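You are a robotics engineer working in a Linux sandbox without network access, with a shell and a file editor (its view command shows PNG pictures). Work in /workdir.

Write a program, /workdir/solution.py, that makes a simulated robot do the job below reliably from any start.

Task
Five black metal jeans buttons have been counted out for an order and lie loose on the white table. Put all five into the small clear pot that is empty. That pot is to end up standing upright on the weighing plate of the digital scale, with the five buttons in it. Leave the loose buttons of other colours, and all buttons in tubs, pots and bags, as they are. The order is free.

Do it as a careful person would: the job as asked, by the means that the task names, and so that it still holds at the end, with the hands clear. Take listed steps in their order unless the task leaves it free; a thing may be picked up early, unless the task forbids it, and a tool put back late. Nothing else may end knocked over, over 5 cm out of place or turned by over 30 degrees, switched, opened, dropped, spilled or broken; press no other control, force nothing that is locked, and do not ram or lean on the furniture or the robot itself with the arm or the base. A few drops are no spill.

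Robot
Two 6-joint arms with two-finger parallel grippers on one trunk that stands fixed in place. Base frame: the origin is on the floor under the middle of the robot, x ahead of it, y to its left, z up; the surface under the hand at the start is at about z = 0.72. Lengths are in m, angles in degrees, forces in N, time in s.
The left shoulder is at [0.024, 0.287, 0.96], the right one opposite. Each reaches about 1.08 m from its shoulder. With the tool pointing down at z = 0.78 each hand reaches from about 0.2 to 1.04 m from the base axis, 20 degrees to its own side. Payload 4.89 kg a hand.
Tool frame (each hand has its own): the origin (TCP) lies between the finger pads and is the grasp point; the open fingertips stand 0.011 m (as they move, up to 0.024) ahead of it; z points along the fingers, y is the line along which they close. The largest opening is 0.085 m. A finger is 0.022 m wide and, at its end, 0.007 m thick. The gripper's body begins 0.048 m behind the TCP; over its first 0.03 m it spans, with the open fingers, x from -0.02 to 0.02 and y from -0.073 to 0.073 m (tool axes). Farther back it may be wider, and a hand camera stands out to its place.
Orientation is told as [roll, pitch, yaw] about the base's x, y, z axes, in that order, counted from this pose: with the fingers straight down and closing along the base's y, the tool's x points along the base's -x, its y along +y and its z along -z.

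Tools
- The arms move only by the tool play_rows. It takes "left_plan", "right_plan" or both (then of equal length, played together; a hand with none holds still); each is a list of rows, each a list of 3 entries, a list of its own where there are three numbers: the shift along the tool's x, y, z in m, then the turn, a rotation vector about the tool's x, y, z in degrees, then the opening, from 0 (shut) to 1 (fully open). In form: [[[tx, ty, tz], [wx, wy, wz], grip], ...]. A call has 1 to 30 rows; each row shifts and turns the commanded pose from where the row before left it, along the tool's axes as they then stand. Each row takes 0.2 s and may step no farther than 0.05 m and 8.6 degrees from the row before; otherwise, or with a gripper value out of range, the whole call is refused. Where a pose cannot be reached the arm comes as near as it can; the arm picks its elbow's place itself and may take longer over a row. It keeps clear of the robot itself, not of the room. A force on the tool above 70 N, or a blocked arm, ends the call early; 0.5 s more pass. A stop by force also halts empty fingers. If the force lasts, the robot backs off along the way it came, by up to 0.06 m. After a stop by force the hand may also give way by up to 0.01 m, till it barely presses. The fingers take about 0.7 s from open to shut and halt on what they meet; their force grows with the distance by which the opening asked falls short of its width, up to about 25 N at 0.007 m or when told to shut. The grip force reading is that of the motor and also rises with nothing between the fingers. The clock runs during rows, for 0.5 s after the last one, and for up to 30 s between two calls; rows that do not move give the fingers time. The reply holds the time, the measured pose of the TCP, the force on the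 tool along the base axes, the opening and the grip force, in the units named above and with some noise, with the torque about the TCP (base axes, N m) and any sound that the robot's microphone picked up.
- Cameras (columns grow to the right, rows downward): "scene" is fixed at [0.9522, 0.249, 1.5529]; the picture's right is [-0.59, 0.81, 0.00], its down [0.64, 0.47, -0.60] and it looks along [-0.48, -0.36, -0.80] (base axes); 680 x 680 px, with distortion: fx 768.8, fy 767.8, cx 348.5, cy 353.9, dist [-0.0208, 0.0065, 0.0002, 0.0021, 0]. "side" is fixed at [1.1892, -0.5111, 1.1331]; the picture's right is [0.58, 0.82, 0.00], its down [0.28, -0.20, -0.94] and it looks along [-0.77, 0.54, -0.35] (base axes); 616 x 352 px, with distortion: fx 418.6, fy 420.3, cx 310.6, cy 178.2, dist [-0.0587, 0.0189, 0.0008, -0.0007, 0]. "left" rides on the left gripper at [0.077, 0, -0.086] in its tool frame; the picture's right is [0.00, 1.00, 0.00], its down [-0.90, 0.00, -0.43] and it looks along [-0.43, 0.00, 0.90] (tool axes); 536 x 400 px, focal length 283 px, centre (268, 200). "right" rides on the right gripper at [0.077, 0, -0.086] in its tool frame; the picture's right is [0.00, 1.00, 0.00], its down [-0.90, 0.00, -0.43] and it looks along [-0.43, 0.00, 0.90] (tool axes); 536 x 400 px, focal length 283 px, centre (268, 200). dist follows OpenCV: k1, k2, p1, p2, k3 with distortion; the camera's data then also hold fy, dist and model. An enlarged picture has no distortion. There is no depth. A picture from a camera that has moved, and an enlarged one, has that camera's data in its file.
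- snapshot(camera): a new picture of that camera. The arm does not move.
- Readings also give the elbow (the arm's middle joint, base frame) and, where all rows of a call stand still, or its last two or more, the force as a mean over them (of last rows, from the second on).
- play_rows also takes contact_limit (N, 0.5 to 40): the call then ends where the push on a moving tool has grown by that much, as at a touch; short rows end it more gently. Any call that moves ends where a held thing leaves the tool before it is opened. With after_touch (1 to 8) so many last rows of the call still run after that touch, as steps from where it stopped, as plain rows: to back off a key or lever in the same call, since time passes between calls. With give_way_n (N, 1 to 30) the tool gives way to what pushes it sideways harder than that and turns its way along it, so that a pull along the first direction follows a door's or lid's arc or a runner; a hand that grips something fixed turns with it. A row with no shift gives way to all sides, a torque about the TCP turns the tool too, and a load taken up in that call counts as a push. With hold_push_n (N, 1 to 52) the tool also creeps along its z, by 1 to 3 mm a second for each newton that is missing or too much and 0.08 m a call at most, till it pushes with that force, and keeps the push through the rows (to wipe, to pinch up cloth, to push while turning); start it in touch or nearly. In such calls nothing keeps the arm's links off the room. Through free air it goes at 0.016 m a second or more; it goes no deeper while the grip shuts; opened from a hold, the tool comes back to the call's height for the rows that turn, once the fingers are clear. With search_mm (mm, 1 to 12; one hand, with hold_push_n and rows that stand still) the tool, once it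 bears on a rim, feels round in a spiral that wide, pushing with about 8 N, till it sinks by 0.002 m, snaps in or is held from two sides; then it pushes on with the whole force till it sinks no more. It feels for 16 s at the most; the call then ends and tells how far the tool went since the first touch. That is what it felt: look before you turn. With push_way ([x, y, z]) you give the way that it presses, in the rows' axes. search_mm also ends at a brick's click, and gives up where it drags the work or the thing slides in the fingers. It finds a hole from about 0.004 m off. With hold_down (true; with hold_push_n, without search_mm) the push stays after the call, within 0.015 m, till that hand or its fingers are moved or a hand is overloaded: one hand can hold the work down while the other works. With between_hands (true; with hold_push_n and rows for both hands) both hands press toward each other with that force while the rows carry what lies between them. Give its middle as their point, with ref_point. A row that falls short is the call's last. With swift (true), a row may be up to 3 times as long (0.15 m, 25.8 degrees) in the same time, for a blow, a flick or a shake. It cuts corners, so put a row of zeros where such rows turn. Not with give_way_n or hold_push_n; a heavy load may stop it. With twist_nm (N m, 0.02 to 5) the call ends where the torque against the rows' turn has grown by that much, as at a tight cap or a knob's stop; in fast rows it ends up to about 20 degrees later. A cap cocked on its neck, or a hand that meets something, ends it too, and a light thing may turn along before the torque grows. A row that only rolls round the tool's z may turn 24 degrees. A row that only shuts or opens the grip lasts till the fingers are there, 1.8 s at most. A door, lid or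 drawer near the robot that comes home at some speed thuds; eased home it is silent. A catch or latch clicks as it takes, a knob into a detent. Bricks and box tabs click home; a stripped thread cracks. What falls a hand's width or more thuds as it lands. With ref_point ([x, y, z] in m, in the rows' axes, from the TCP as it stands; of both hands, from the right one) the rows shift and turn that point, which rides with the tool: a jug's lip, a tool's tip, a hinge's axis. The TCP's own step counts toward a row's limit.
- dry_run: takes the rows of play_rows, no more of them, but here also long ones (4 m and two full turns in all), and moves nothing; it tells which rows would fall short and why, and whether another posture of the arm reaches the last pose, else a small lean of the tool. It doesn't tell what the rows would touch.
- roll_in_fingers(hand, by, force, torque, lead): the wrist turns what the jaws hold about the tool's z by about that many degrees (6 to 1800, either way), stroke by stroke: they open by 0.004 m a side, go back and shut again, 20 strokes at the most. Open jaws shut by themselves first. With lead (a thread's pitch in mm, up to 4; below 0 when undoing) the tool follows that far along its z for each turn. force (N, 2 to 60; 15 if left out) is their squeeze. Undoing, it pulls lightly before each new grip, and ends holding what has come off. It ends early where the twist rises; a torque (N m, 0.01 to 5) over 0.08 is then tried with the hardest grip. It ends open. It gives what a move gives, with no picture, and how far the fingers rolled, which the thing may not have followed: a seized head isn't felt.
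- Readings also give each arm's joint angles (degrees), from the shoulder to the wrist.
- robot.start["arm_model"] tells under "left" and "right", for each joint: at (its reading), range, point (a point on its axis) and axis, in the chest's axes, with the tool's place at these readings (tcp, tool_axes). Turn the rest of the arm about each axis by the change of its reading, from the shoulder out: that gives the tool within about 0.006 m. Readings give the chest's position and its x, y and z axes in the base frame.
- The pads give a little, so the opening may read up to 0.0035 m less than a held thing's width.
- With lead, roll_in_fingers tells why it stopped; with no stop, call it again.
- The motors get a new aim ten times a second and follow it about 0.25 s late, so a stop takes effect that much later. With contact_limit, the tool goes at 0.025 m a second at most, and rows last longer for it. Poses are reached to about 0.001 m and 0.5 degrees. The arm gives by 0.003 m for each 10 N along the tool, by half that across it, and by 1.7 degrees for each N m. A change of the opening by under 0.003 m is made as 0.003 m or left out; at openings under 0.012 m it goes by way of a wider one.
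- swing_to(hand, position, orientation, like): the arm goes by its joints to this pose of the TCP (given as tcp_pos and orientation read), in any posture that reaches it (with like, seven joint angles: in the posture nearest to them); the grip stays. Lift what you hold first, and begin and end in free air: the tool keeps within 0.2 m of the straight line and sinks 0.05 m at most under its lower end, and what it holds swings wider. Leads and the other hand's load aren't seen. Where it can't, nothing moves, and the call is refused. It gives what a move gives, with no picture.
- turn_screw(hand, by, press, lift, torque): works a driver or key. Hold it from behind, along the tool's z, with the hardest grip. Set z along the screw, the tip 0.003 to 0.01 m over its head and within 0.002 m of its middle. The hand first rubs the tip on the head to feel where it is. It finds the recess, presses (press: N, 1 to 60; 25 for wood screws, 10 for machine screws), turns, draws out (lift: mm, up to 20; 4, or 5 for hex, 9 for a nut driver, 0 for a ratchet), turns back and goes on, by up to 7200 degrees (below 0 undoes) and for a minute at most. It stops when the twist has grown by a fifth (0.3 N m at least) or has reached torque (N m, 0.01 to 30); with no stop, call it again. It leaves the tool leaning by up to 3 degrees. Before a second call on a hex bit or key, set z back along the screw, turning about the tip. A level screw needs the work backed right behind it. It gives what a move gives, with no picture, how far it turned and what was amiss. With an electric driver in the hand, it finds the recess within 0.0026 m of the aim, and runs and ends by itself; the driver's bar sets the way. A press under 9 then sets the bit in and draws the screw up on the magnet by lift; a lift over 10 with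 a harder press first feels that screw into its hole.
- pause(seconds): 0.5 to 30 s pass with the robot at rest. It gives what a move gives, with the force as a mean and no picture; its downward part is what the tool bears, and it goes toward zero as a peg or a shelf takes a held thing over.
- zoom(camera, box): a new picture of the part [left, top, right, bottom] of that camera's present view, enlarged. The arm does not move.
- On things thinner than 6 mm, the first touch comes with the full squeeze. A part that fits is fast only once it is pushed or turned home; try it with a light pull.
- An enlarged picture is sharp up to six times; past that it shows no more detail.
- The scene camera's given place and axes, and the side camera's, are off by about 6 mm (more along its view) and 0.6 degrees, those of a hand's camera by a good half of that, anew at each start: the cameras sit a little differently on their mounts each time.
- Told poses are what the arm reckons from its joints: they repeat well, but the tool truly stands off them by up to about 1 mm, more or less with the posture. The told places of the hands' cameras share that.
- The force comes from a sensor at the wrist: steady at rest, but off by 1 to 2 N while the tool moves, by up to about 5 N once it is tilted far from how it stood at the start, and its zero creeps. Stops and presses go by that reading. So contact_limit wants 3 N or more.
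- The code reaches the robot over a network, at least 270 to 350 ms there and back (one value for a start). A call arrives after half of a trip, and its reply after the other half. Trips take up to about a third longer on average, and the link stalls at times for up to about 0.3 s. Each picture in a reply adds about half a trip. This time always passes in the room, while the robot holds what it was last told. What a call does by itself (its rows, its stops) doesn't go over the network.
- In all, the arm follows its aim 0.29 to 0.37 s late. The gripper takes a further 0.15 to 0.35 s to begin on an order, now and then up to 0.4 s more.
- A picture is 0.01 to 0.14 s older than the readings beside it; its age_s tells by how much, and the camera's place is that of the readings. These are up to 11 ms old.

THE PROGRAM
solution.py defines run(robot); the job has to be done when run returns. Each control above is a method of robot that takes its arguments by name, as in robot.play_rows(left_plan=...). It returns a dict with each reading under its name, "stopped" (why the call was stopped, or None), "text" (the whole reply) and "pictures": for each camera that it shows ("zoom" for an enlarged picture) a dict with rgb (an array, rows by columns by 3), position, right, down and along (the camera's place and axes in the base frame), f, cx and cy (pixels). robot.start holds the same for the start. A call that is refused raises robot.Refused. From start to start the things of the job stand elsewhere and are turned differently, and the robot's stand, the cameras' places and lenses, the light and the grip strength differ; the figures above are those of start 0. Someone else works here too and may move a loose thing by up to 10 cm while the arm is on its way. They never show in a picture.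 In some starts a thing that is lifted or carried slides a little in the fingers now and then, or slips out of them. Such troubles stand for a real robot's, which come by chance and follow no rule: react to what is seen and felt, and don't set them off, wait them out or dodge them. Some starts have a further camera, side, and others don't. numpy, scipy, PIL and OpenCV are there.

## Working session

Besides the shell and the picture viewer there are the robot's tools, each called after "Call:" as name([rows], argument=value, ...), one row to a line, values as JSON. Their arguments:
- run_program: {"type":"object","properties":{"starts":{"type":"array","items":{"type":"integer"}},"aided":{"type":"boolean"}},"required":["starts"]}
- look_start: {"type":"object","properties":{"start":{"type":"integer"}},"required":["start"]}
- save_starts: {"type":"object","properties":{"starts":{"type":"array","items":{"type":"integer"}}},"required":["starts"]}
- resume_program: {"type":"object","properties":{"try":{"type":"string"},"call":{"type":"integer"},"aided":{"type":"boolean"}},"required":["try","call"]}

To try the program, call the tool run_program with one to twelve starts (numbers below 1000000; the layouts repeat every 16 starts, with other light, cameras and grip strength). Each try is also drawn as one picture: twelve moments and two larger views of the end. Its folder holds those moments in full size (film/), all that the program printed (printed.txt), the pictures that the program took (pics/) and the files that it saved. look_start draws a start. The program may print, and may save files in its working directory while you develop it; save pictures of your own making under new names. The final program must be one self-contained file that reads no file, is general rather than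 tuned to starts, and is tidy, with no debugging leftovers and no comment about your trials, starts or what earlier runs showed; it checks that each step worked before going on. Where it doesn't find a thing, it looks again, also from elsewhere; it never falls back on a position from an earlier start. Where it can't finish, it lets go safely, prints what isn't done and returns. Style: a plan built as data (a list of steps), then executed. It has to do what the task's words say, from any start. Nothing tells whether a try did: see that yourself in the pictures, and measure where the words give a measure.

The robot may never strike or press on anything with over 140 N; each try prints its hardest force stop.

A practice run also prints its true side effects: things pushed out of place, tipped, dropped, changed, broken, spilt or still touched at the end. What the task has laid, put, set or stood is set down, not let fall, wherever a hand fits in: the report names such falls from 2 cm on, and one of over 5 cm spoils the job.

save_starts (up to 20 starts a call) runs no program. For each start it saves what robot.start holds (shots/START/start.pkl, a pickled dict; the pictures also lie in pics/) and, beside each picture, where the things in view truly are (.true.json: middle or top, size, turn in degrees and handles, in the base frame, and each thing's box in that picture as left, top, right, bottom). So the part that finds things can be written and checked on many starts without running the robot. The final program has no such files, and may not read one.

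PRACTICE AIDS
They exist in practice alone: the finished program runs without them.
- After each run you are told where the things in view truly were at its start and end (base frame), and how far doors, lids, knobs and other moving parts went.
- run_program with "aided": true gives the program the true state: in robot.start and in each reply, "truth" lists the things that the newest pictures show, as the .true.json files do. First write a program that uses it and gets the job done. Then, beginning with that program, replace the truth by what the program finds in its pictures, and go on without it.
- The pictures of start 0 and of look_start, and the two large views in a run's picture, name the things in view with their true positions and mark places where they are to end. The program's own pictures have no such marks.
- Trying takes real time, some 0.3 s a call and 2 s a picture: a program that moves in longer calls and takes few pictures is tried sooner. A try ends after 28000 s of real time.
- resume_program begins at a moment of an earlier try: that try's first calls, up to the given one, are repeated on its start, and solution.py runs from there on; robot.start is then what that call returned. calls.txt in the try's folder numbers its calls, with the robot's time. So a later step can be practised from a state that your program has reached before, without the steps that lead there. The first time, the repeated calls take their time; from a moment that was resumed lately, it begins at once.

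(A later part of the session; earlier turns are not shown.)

View /workdir/view/scene0.png

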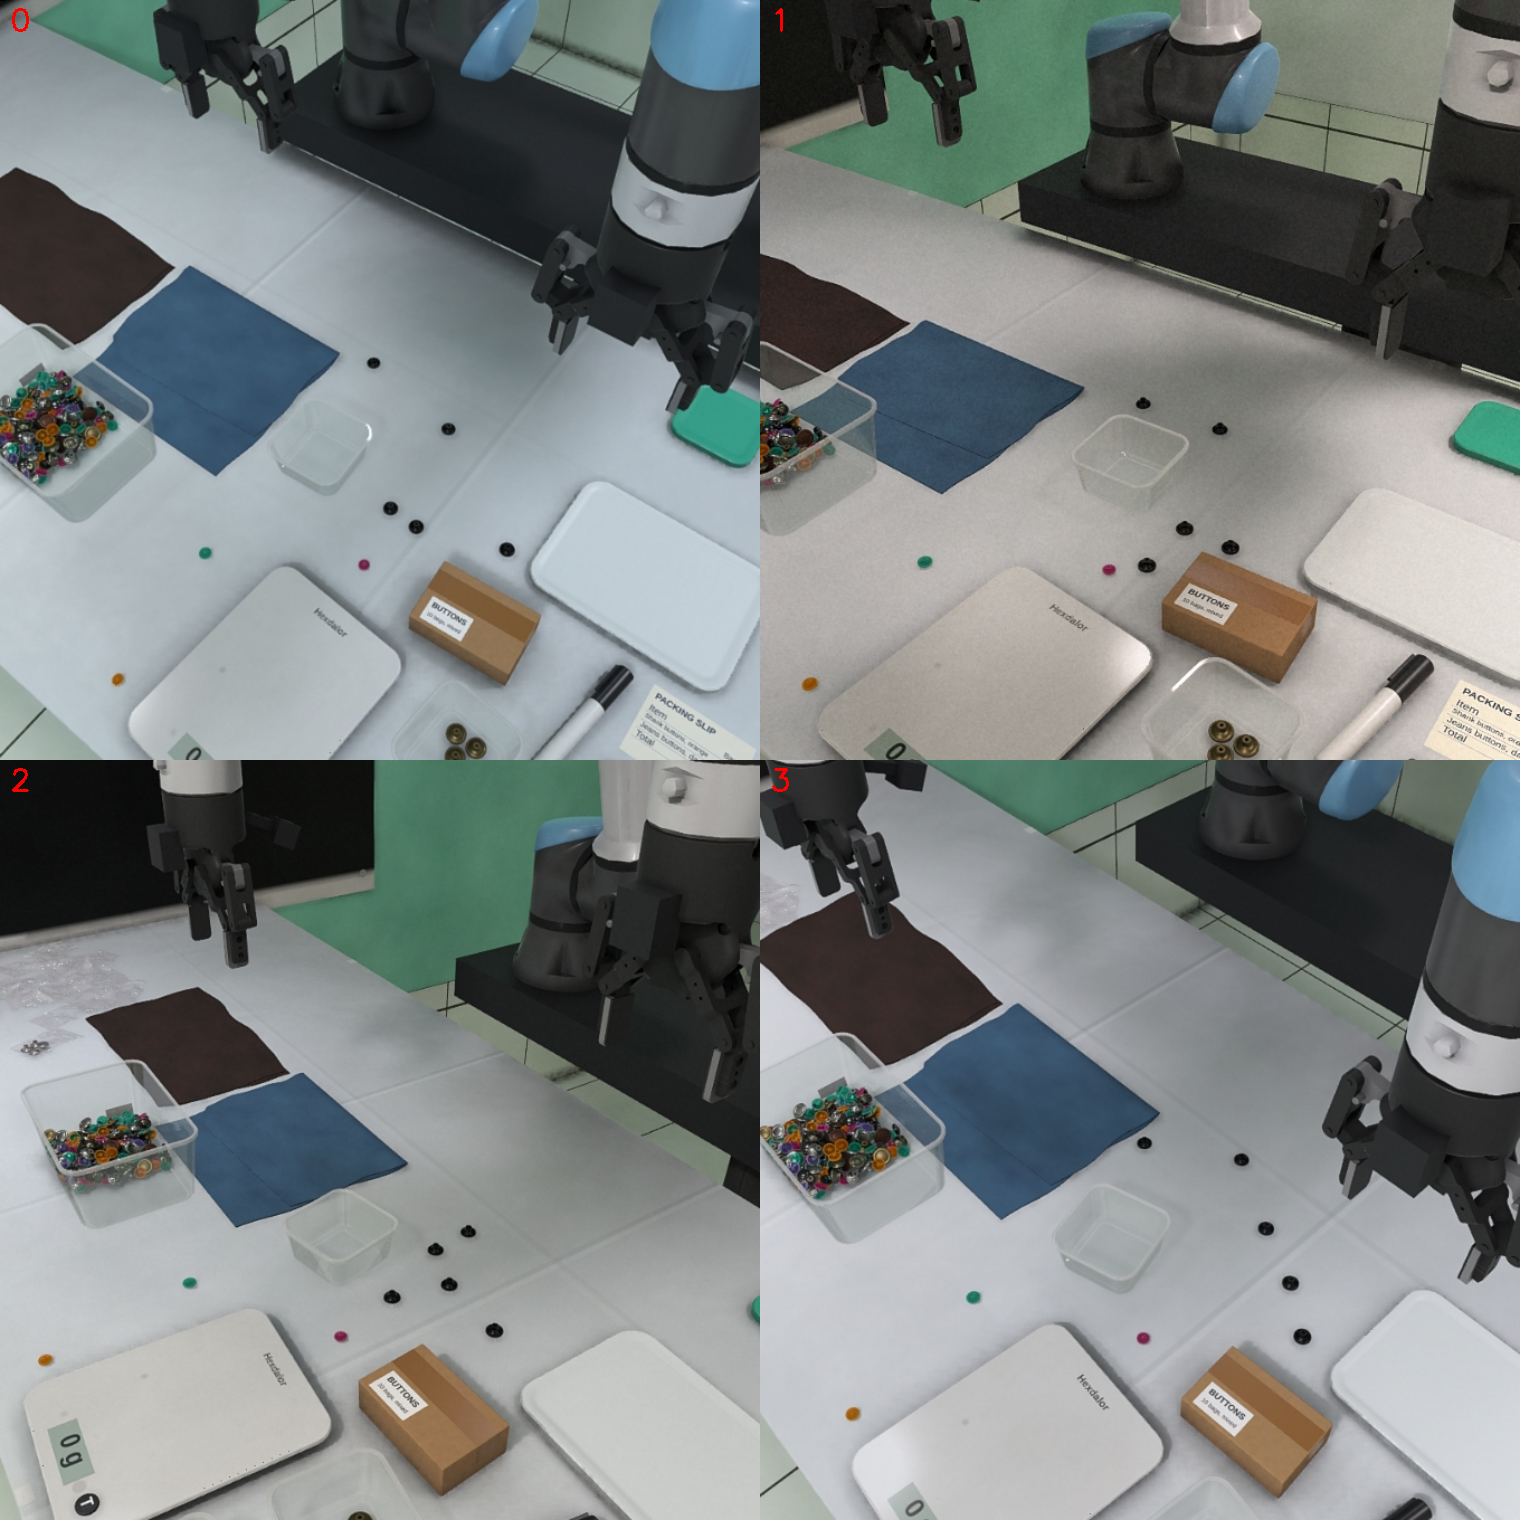

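View /workdir/view/scene1.png

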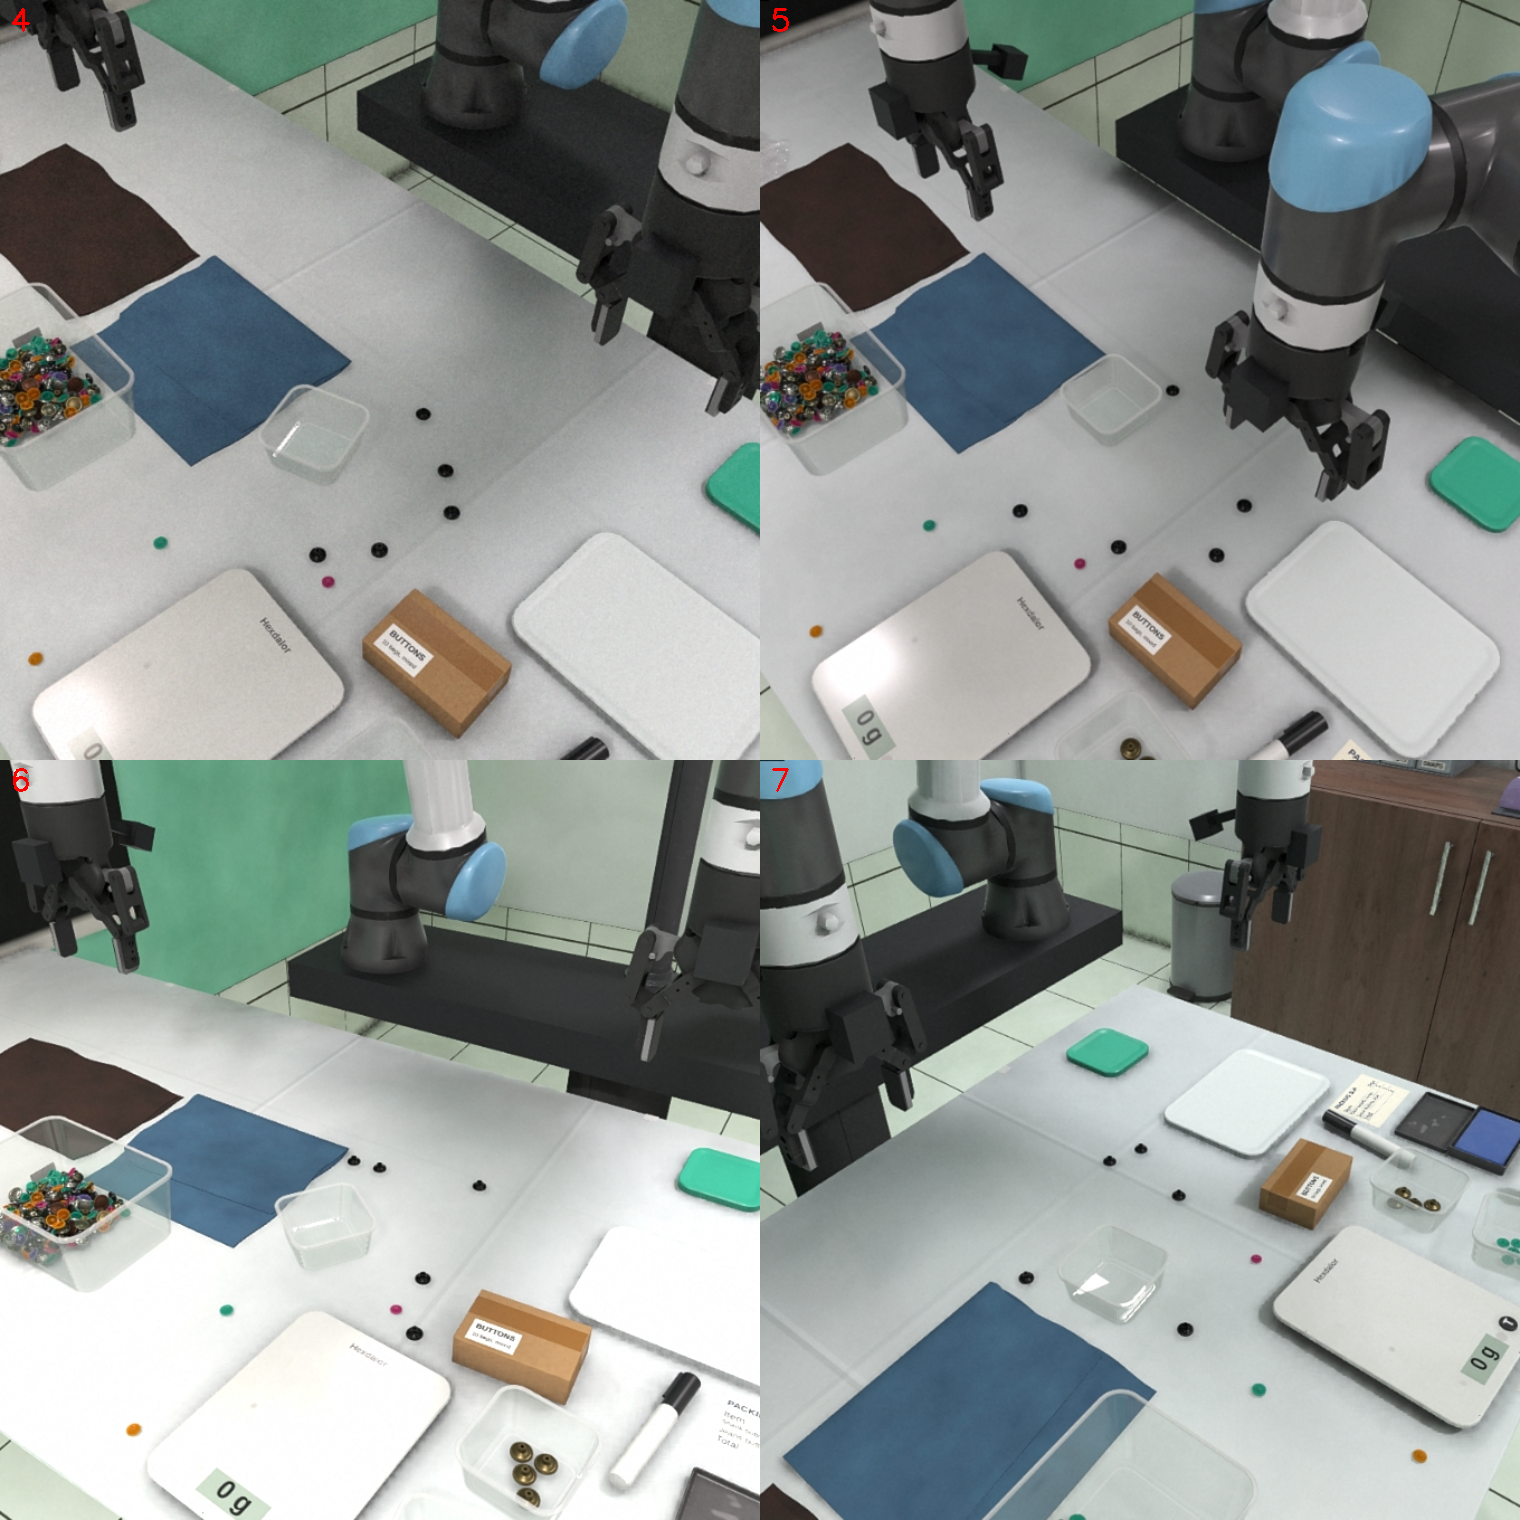

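View /workdir/view/scene2.png

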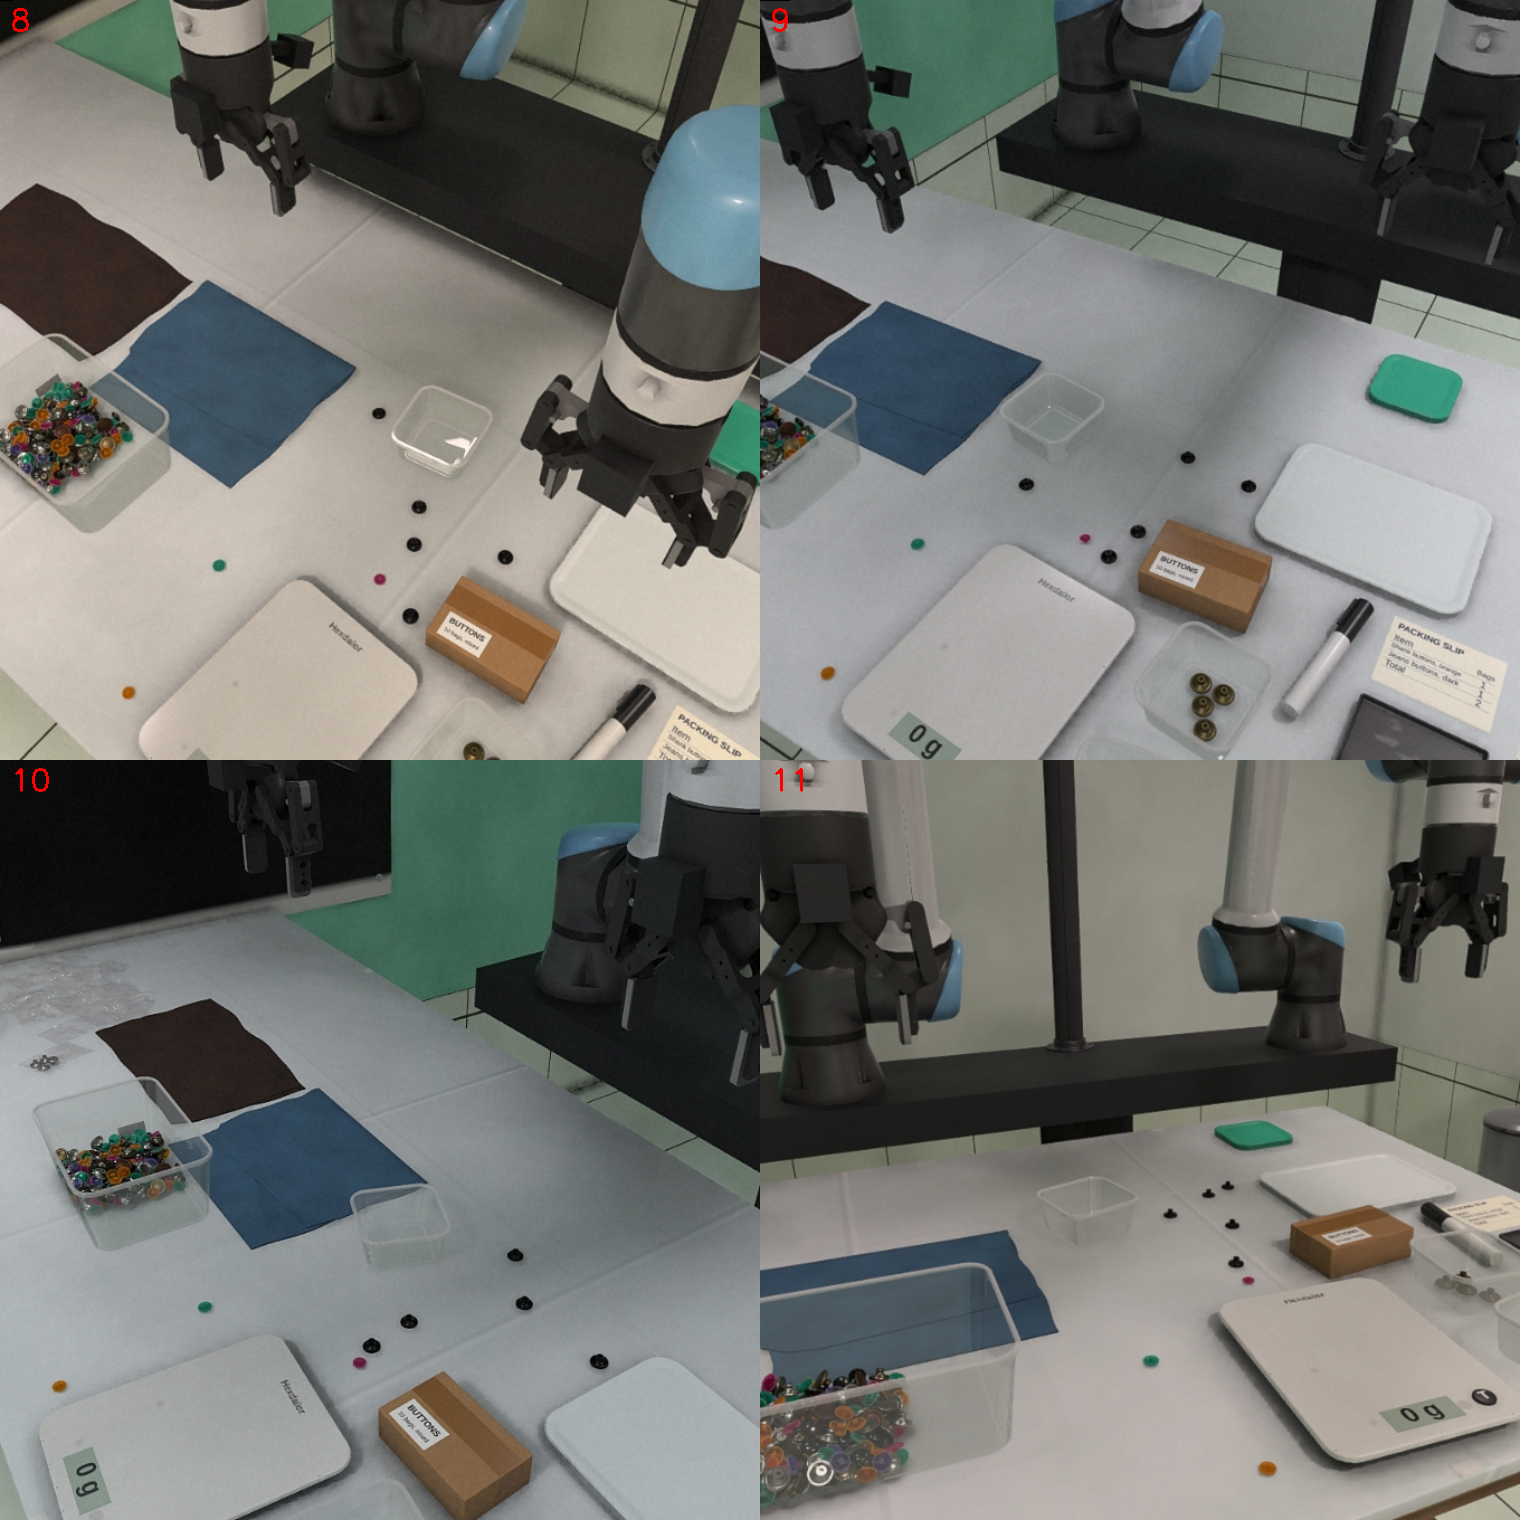

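View /workdir/view/scene3.png

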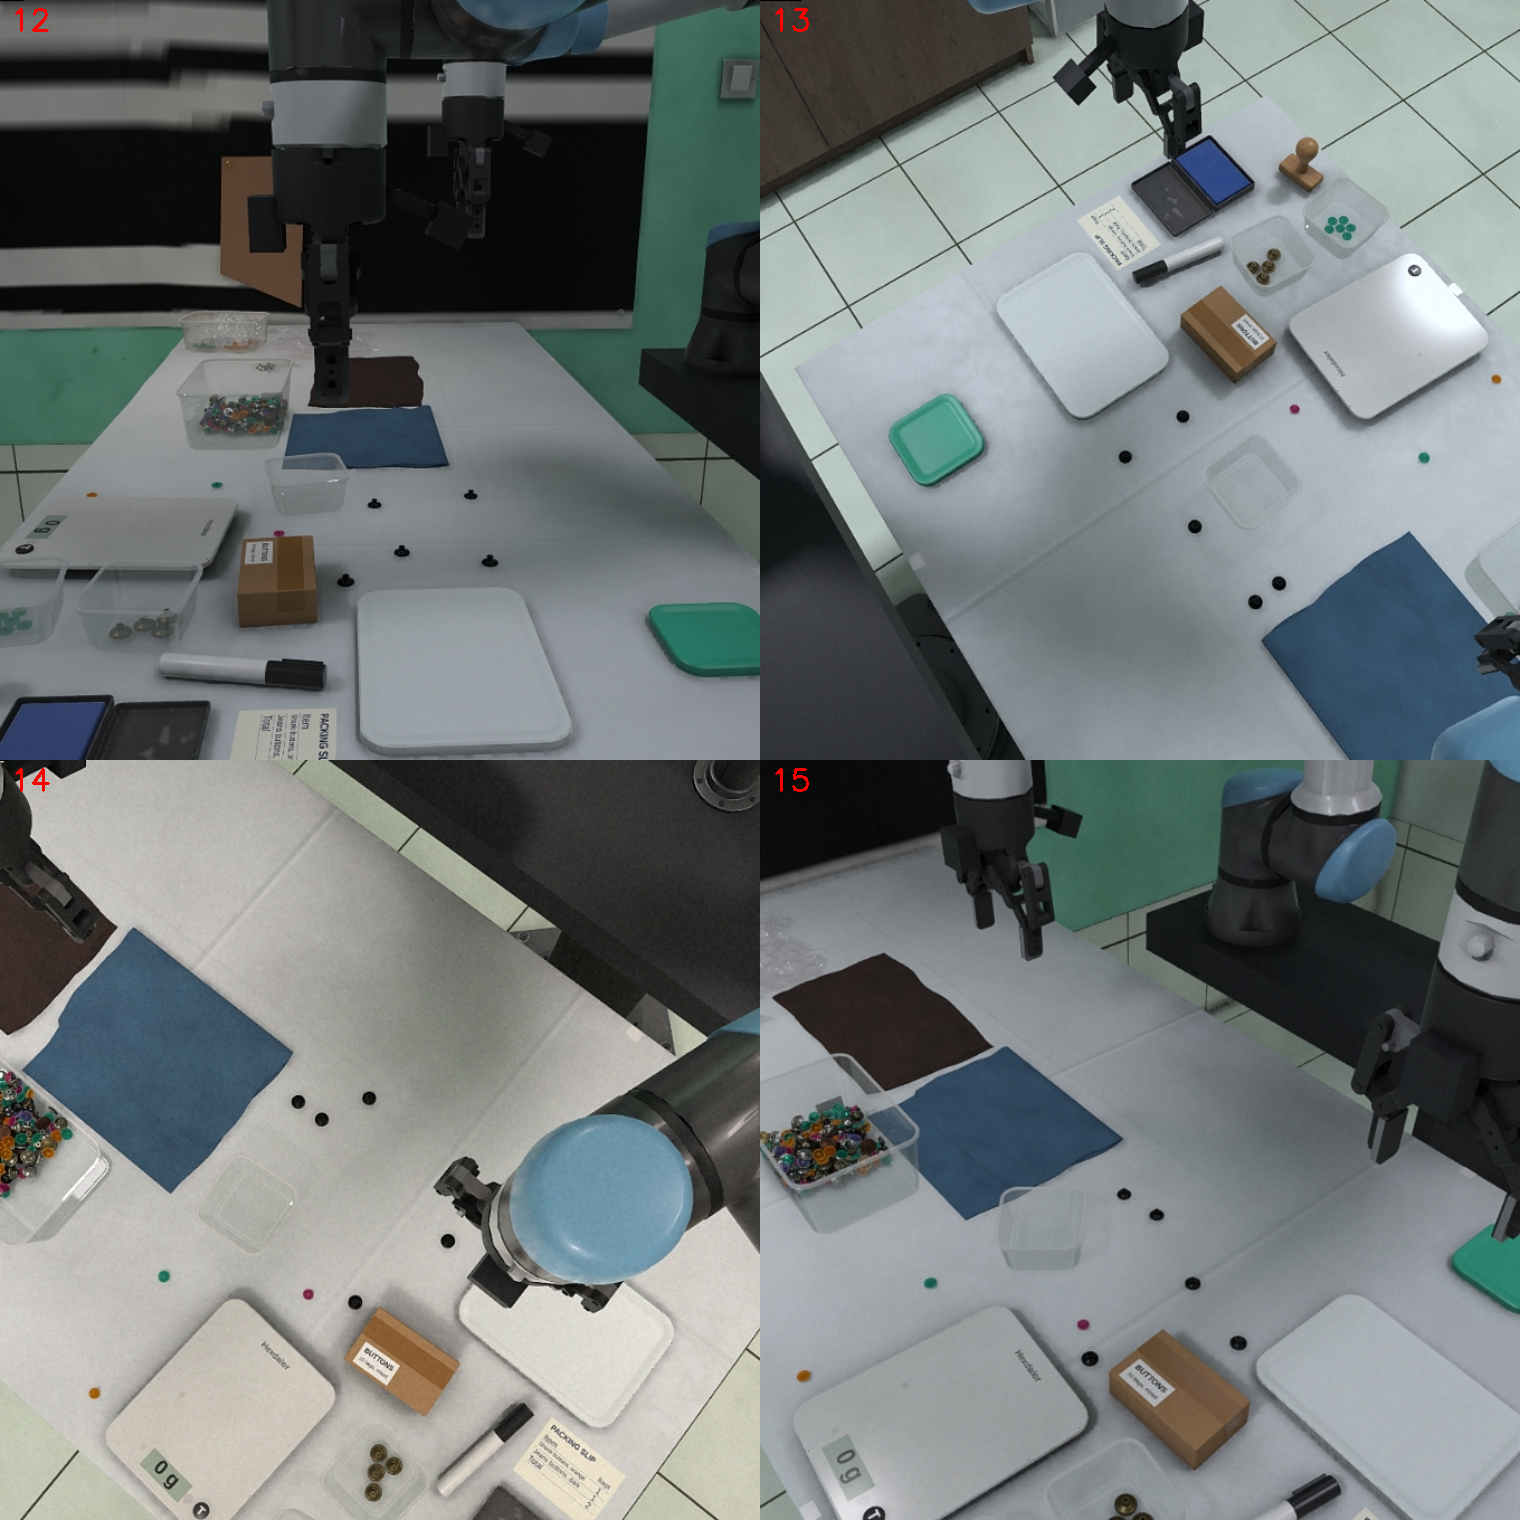

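```bash
cd /workdir; cat > solution.py <<'E'
import numpy as np, pickle, time
from scipy.spatial.transform import Rotation as Rot
R0=np.diag([-1.,1.,-1.])
def Rof(o): return Rot.from_euler('xyz',o,degrees=True).as_matrix()@R0
class Arm:
    def __init__(s,robot,side):
        s.r=robot; s.side=side; s.p=np.array(robot.start[side+'_tcp_pos']); s.R=Rof(robot.start[side+'_orientation']); s.g=1.
    def move(s,p,o,g=None,step=.04,**kw):
        p=np.array(p,float); R=Rof(o)
        if g is not None: s.g=g
        rv=Rot.from_matrix(s.R.T@R).as_rotvec(degrees=True)
        n=int(max(1,np.ceil(np.linalg.norm(p-s.p)/step),np.ceil(np.linalg.norm(rv)/8)))
        rows=[];Rc=s.R
        for i in range(n):
            rows.append([list(map(float,Rc.T@(p-s.p)/n)),list(map(float,rv/n)),s.g]); Rc=Rc@Rot.from_rotvec(rv/n,degrees=True).as_matrix()
        t=time.time()
        r=s.r.play_rows(**{s.side+'_plan':rows},**kw)
        print('move',p,o,'->',r[s.side+'_tcp_pos'],r[s.side+'_orientation'],r[s.side+'_contact_force'],r[s.side+'_grip_width'],r['stopped'],list(r['pictures']),r['t'],round(time.time()-t,2))
        s.p=p;s.R=R
        if r['stopped']: s.p=np.array(r[s.side+'_tcp_pos']); print(r['text'])
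        return r
def run(robot):
    T=robot.start['truth']
    print(type(T), T)
    A=Arm(robot,'right'); L=Arm(robot,'left')
    log=[]
    def snap(c,name):
        r=robot.snapshot(camera=c); log.append((name,r)); print(name,r['t'],list(r['pictures'])); return r
    def zoom(c,box,name):
        r=robot.zoom(camera=c,box=box); log.append((name,r)); print(name,r['t'],{k:(v.shape if k=='rgb' else v) for k,v in r['pictures']['zoom'].items()}); return r
    r=L.move([.45,.45,1.05],[0,0,0]); print(r['text']); print(r.keys())
    A.move([.56,-.05,1.05],[0,25,0]); snap('right','over')
    A.move([.75,0,1.0],[0,15,0]); snap('right','scale'); zoom('right',[134,50,402,250],'scalez')
    A.move([.574,-.128,.90],[0,0,0]); snap('right','pot90')
    A.move([.574-.045,-.128,.82],[0,0,0]); snap('right','pot82')
    A.move([.45,-.128,.80],[0,-40,0]); snap('right','potside'); zoom('right',[134,100,402,300],'potsidez')
    A.move([.452,-.036,.85],[0,0,0],g=.4); snap('right','b85')
    A.move([.452,-.036,.78],[0,0,0]); snap('right','b78'); zoom('right',[218,160,318,240],'bz')
    A.move([.40,-.036,.78],[0,0,0])
    for g in (.35,.2,0,1):
        A.move([.40,-.036,.755],[0,0,0],g=g)
        r=A.move([.40,-.036,.72],[0,0,0],step=.003,contact_limit=4)
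        r=robot.pause(seconds=.5); print(r['text'])
        snap('right','touch%g'%g)
        A.move([.40,-.036,.755],[0,0,0])
    A.move([.40,-.036,.9],[0,0,0])
    zoom('side',[250,200,350,270],'sidez')
    pickle.dump(log,open('log.pkl','wb'))
E
```

```text
(no output)
```

Call:
run_program(starts=[0], aided=true)

```text
start 0: the program crashed; ended at 5 s after 3 calls; force stops 0; side effects: none; picture: runs/002_start0/film.png
truly, at the start (base frame, m): 17 mm jeans button middle [0.452, -0.036, 0.724], turned 148.0 degrees; weighing pot middle [0.574, -0.128, 0.742], turned -176.0 degrees; 17 mm jeans button middle [0.58, 0.008, 0.724], turned -17.0 degrees; 17 mm jeans button middle [0.424, -0.167, 0.724], turned -175.0 degrees; 17 mm jeans button middle [0.578, -0.028, 0.724], turned 96.0 degrees; 17 mm jeans button middle [0.545, 0.102, 0.724], turned -90.0 degrees; digital scale pan top [0.797, 0.001, 0.738], turned 86.0 degrees; small parcel middle [0.64, 0.12, 0.737], turned 94.0 degrees; folded cloth middle [0.537, -0.338, 0.722], its own corners [[0.662, -0.456, 0.721], [0.662, -0.213, 0.721], [0.596, -0.212, 0.722], [0.586, -0.464, 0.721]], 61% lying open; big tub lid middle [0.488, 0.24, 0.725], turned 90.0 degrees; marker cap middle [0.615, 0.26, 0.73], turned 80.0 degrees; marker pen middle [0.664, 0.253, 0.729], turned 80.0 degrees; sorting pot middle [0.755, 0.175, 0.742], turned 84.0 degrees; 20 mm bronze jeans button middle [0.737, 0.164, 0.727], turned -150.0 degrees; 20 mm bronze jeans button middle [0.737, 0.186, 0.727], turned -98.0 degrees; 13 mm shank button middle [0.65, -0.01, 0.723], turned 140.0 degrees
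truly, at the end (base frame, m): 17 mm jeans button middle [0.452, -0.036, 0.724], turned 148.0 degrees; weighing pot middle [0.574, -0.128, 0.742], turned -176.0 degrees; 17 mm jeans button middle [0.58, 0.008, 0.724], turned -17.0 degrees; 17 mm jeans button middle [0.424, -0.167, 0.724], turned -175.0 degrees; 17 mm jeans button middle [0.578, -0.028, 0.724], turned 96.0 degrees; 17 mm jeans button middle [0.545, 0.102, 0.724], turned -90.0 degrees; digital scale pan top [0.797, 0.001, 0.738], turned 86.0 degrees; 13 mm shank button middle [0.65, -0.01, 0.723], turned 140.0 degrees; small parcel middle [0.64, 0.12, 0.737], turned 94.0 degrees; packing slip middle [0.62, 0.345, 0.72], its own corners [[0.657, 0.293, 0.72], [0.657, 0.397, 0.72], [0.583, 0.397, 0.72], [0.583, 0.293, 0.72]], 100% lying open; big tub lid middle [0.488, 0.24, 0.725], turned 90.0 degrees; 14 mm shank button middle [0.74, -0.155, 0.723], turned 172.0 degrees; marker cap middle [0.615, 0.26, 0.73], turned 80.0 degrees; digital scale middle [0.815, 0.0, 0.729], turned 86.0 degrees; 20 mm bronze jeans button middle [0.737, 0.164, 0.727], turned -150.0 degrees; sorting pot middle [0.755, 0.175, 0.742], turned 84.0 degrees
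, 0.164, 0.727], 'size': [0.02, 0.019, 0.009], 'yaw': -150.0, 'tilt': 0, 'foot_top_z': [0.723, 0.732]}, {'name': '20 mm bronze jeans button', 'centre': [0.737, 0.186, 0.727], 'size': [0.02, 0.019, 0.009], 'yaw': -98.0, 'tilt': 0, 'foot_top_z': [0.723, 0.732]}, {'name': '13 mm shank button', 'centre': [0.65, -0.01, 0.723], 'size': [0.013, 0.012, 0.006], 'yaw': 140.0, 'tilt': 0, 'foot_top_z': [0.72, 0.726]}]
move [0.45 0.45 1.05] [0, 0, 0] -> [0.4496, 0.4496, 1.0496] [-0.2, -0.1, 0.0] [-0.1, -0.3, 0.1] 0.0851 None [] 2.5 8.89
t: 2.5
left_tcp_pos: [0.4496, 0.4496, 1.0496]
left_orientation: [-0.2, -0.1, 0.0]
left_contact_force: [-0.1, -0.3, 0.1]
left_moment: [0.06, -0.02, 0.01]
left_grip_width: 0.0851
left_grasp_force: 0.0
left_joint angles: [-24.6, -16.1, 0.0, 117.4, 101.2, 89.8, -24.6]
left_elbow: [-0.0439, 0.365, 1.368]
right_tcp_pos: [0.4868, -0.2768, 1.0668]
right_orientation: [0.0, 0.0, 0.0]
right_contact_force: [0.1, 0.4, -0.2]
right_moment: [-0.05, 0.02, 0.0]
right_grip_width: 0.0851
right_grasp_force: 0.1
right_joint angles: [1.2, -7.5, 0.0, 108.2, 100.7, 90.0, 1.2]
right_elbow: [0.0039, -0.414, 1.381]
left joints allow a turn about the tool's z of: [150.0, -200.0]
chest position: [0.0001, 0.0001, 0.9601]
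chest axes: [[1.0, 0.0001, 0.0], [-0.0001, 1.0, 0.0], [0.0, 0.0, 1.0]]
dict_keys(['stopped', 'text', 't', 'left_tcp_pos', 'left_orientation', 'left_contact_force', 'left_moment', 'left_grip_width', 'left_grasp_force', 'left_joint angles', 'left_elbow', 'right_tcp_pos', 'right_orientation', 'right_contact_force', 'right_moment', 'right_grip_width', 'right_grasp_force', 'right_joint angles', 'right_elbow', "left joints allow a turn about the tool's z of", 'chest position', 'chest axes', 'truth', 'pictures'])
move [ 0.56 -0.05  1.05] [0, 25, 0] -> [0.56, -0.0498, 1.0498] [-0.4, 25.0, 0.0] [0.4, 0.4, -0.6] 0.0851 None [] 4.8 7.48
Traceback (most recent call last):
  File "solution.py", line 32, in run
    A.move([.56,-.05,1.05],[0,25,0]); snap('right','over')
                                      ~~~~^^^^^^^^^^^^^^^^
  File "solution.py", line 28, in snap
    r=robot.snapshot(camera=c); log.append((name,r)); print(name,r['t'],list(r['pictures'])); return r
                                                                 ~^^^^^
KeyError: 't'
```

```bash
cd /workdir; sed -i "s/print(name,r\['t'\],/print(name,list(r.keys()),/; s/    print(type(T), T)//" solution.py
```

```text
(no output)
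```

Call:
run_program(starts=[0], aided=true)

```text
start 0: the program ran to its end; ended at 52 s after 41 calls; force stops 0; side effects: none; picture: runs/003_start0/film.png
truly, at the start (base frame, m): 17 mm jeans button middle [0.452, -0.036, 0.724], turned 148.0 degrees; weighing pot middle [0.574, -0.128, 0.742], turned -176.0 degrees; 17 mm jeans button middle [0.58, 0.008, 0.724], turned -17.0 degrees; 17 mm jeans button middle [0.424, -0.167, 0.724], turned -175.0 degrees; 17 mm jeans button middle [0.578, -0.028, 0.724], turned 96.0 degrees; 17 mm jeans button middle [0.545, 0.102, 0.724], turned -90.0 degrees; digital scale pan top [0.797, 0.001, 0.738], turned 86.0 degrees; small parcel middle [0.64, 0.12, 0.737], turned 94.0 degrees; folded cloth middle [0.537, -0.338, 0.722], its own corners [[0.662, -0.456, 0.721], [0.662, -0.213, 0.721], [0.596, -0.212, 0.722], [0.586, -0.464, 0.721]], 61% lying open; big tub lid middle [0.488, 0.24, 0.725], turned 90.0 degrees; marker cap middle [0.615, 0.26, 0.73], turned 80.0 degrees; marker pen middle [0.664, 0.253, 0.729], turned 80.0 degrees; sorting pot middle [0.755, 0.175, 0.742], turned 84.0 degrees; 20 mm bronze jeans button middle [0.737, 0.164, 0.727], turned -150.0 degrees; 20 mm bronze jeans button middle [0.737, 0.186, 0.727], turned -98.0 degrees; 13 mm shank button middle [0.65, -0.01, 0.723], turned 140.0 degrees
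truly, at the end (base frame, m): 17 mm jeans button middle [0.452, -0.036, 0.724], turned 148.0 degrees; weighing pot middle [0.574, -0.128, 0.742], turned -176.0 degrees; 17 mm jeans button middle [0.58, 0.008, 0.724], turned -17.0 degrees; 17 mm jeans button middle [0.424, -0.167, 0.724], turned -175.0 degrees; 17 mm jeans button middle [0.578, -0.028, 0.724], turned 96.0 degrees; 17 mm jeans button middle [0.545, 0.102, 0.724], turned -90.0 degrees; digital scale pan top [0.797, 0.001, 0.738], turned 86.0 degrees; 13 mm shank button middle [0.65, -0.01, 0.723], turned 140.0 degrees; small parcel middle [0.64, 0.12, 0.737], turned 94.0 degrees; big tub lid middle [0.488, 0.24, 0.725], turned 90.0 degrees; pot lid middle [0.255, 0.22, 0.725], turned 90.0 degrees; folded cloth middle [0.537, -0.338, 0.722], its own corners [[0.662, -0.456, 0.721], [0.662, -0.213, 0.721], [0.596, -0.212, 0.722], [0.586, -0.464, 0.721]], 61% lying open; packing slip middle [0.62, 0.345, 0.72], its own corners [[0.657, 0.293, 0.72], [0.657, 0.397, 0.72], [0.583, 0.397, 0.72], [0.583, 0.293, 0.72]], 100% lying open; 14 mm shank button middle [0.74, -0.155, 0.723], turned 172.0 degrees; marker cap middle [0.615, 0.26, 0.73], turned 80.0 degrees; 20 mm bronze jeans button middle [0.737, 0.164, 0.727], turned -150.0 degrees
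truly, parts that move: digital scale tare button slides from 0 (shut) to 2 (open) mm: -0 at the start, -0 to -0 on the way, -0 at the end
 changed by as much as was asked; the commanded pose now lies on the row's line, as far along as the tool got [] 46.4 11.07
t: 46.4
left_tcp_pos: [0.4499, 0.4499, 1.0505]
left_orientation: [0.0, 0.0, 0.0]
left_contact_force: [-0.1, -0.2, -0.1]
left_moment: [0.03, -0.02, 0.0]
left_grip_width: 0.0851
left_grasp_force: 0.1
left_joint angles: [-24.5, -16.0, 0.0, 117.2, 101.1, 90.0, -24.5]
left_elbow: [-0.044, 0.3651, 1.368]
right_tcp_pos: [0.4008, -0.0355, 0.7315]
right_orientation: [0.0, 0.0, 0.0]
right_contact_force: [0.3, 0.5, 1.2]
right_moment: [-0.04, 0.01, 0.0]
right_grip_width: 0.0851
right_grasp_force: 0.2
right_joint angles: [33.3, 31.1, 0.0, 122.2, 153.3, 90.0, 33.3]
right_elbow: [0.2398, -0.2928, 1.3241]
right joints allow a turn about the tool's z of: [140.0, -200.0]
chest position: [0.0001, 0.0001, 0.9601]
chest axes: [[1.0, 0.0, 0.0], [0.0, 1.0, 0.0], [0.0, 0.0, 1.0]]
stopped in row 11 (right hand): the force on the tool changed by as much as was asked; the commanded pose now lies on the row's line, as far along as the tool got
t: 47.7
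left_tcp_pos: [0.4498, 0.4499, 1.0505]
left_orientation: [0.0, 0.0, 0.0]
left_contact_force: [0.2, -0.2, 0.0]
left_mean force: [0.11, -0.17, 0.06]
left_moment: [0.02, 0.03, 0.0]
left_grip_width: 0.0851
left_grasp_force: 0.0
left_joint angles: [-24.5, -16.0, 0.0, 117.2, 101.1, 90.0, -24.5]
left_elbow: [-0.044, 0.3651, 1.368]
right_tcp_pos: [0.4008, -0.0356, 0.7315]
right_orientation: [0.0, 0.0, 0.0]
right_contact_force: [0.4, 0.4, 1.0]
right_mean force: [0.33, 0.25, 1.08]
right_moment: [-0.06, 0.03, 0.0]
right_grip_width: 0.0851
right_grasp_force: 0.0
right_joint angles: [33.3, 31.1, 0.0, 122.2, 153.3, 90.0, 33.3]
right_elbow: [0.2398, -0.2928, 1.3241]
chest position: [0.0001, 0.0001, 0.9601]
chest axes: [[1.0, 0.0, 0.0], [0.0, 1.0, 0.0], [0.0, 0.0, 1.0]]
touch1 ['stopped', 'text', 'taken', 'truth', 'pictures'] ['right']
move [ 0.4   -0.036  0.755] [0, 0, 0] -> [0.3989, -0.0366, 0.7548] [0.1, 0.0, 0.0] [0.1, 0.0, -0.3] 0.0851 None [] 49.3 2.37
move [ 0.4   -0.036  0.9  ] [0, 0, 0] -> [0.3991, -0.0367, 0.8997] [0.1, 0.0, 0.0] [-0.3, -0.2, -0.4] 0.0851 None [] 51.0 6.19
sidez ['stopped', 'text', '5.04 times; it has an f, cx and cy of its own', 'truth', 'pictures'] {'position': array([ 1.1892, -0.5111,  1.1331]), 'right': array([0.5781, 0.816 , 0.    ]), 'down': array([ 0.2837, -0.201 , -0.9376]), 'along': array([-0.7651,  0.542 , -0.3477]), 'f': 2111.2, 'cx': 361.5, 'cy': -109.7, 'age_s': 0.068, 'rgb': (353, 616, 3)}
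```

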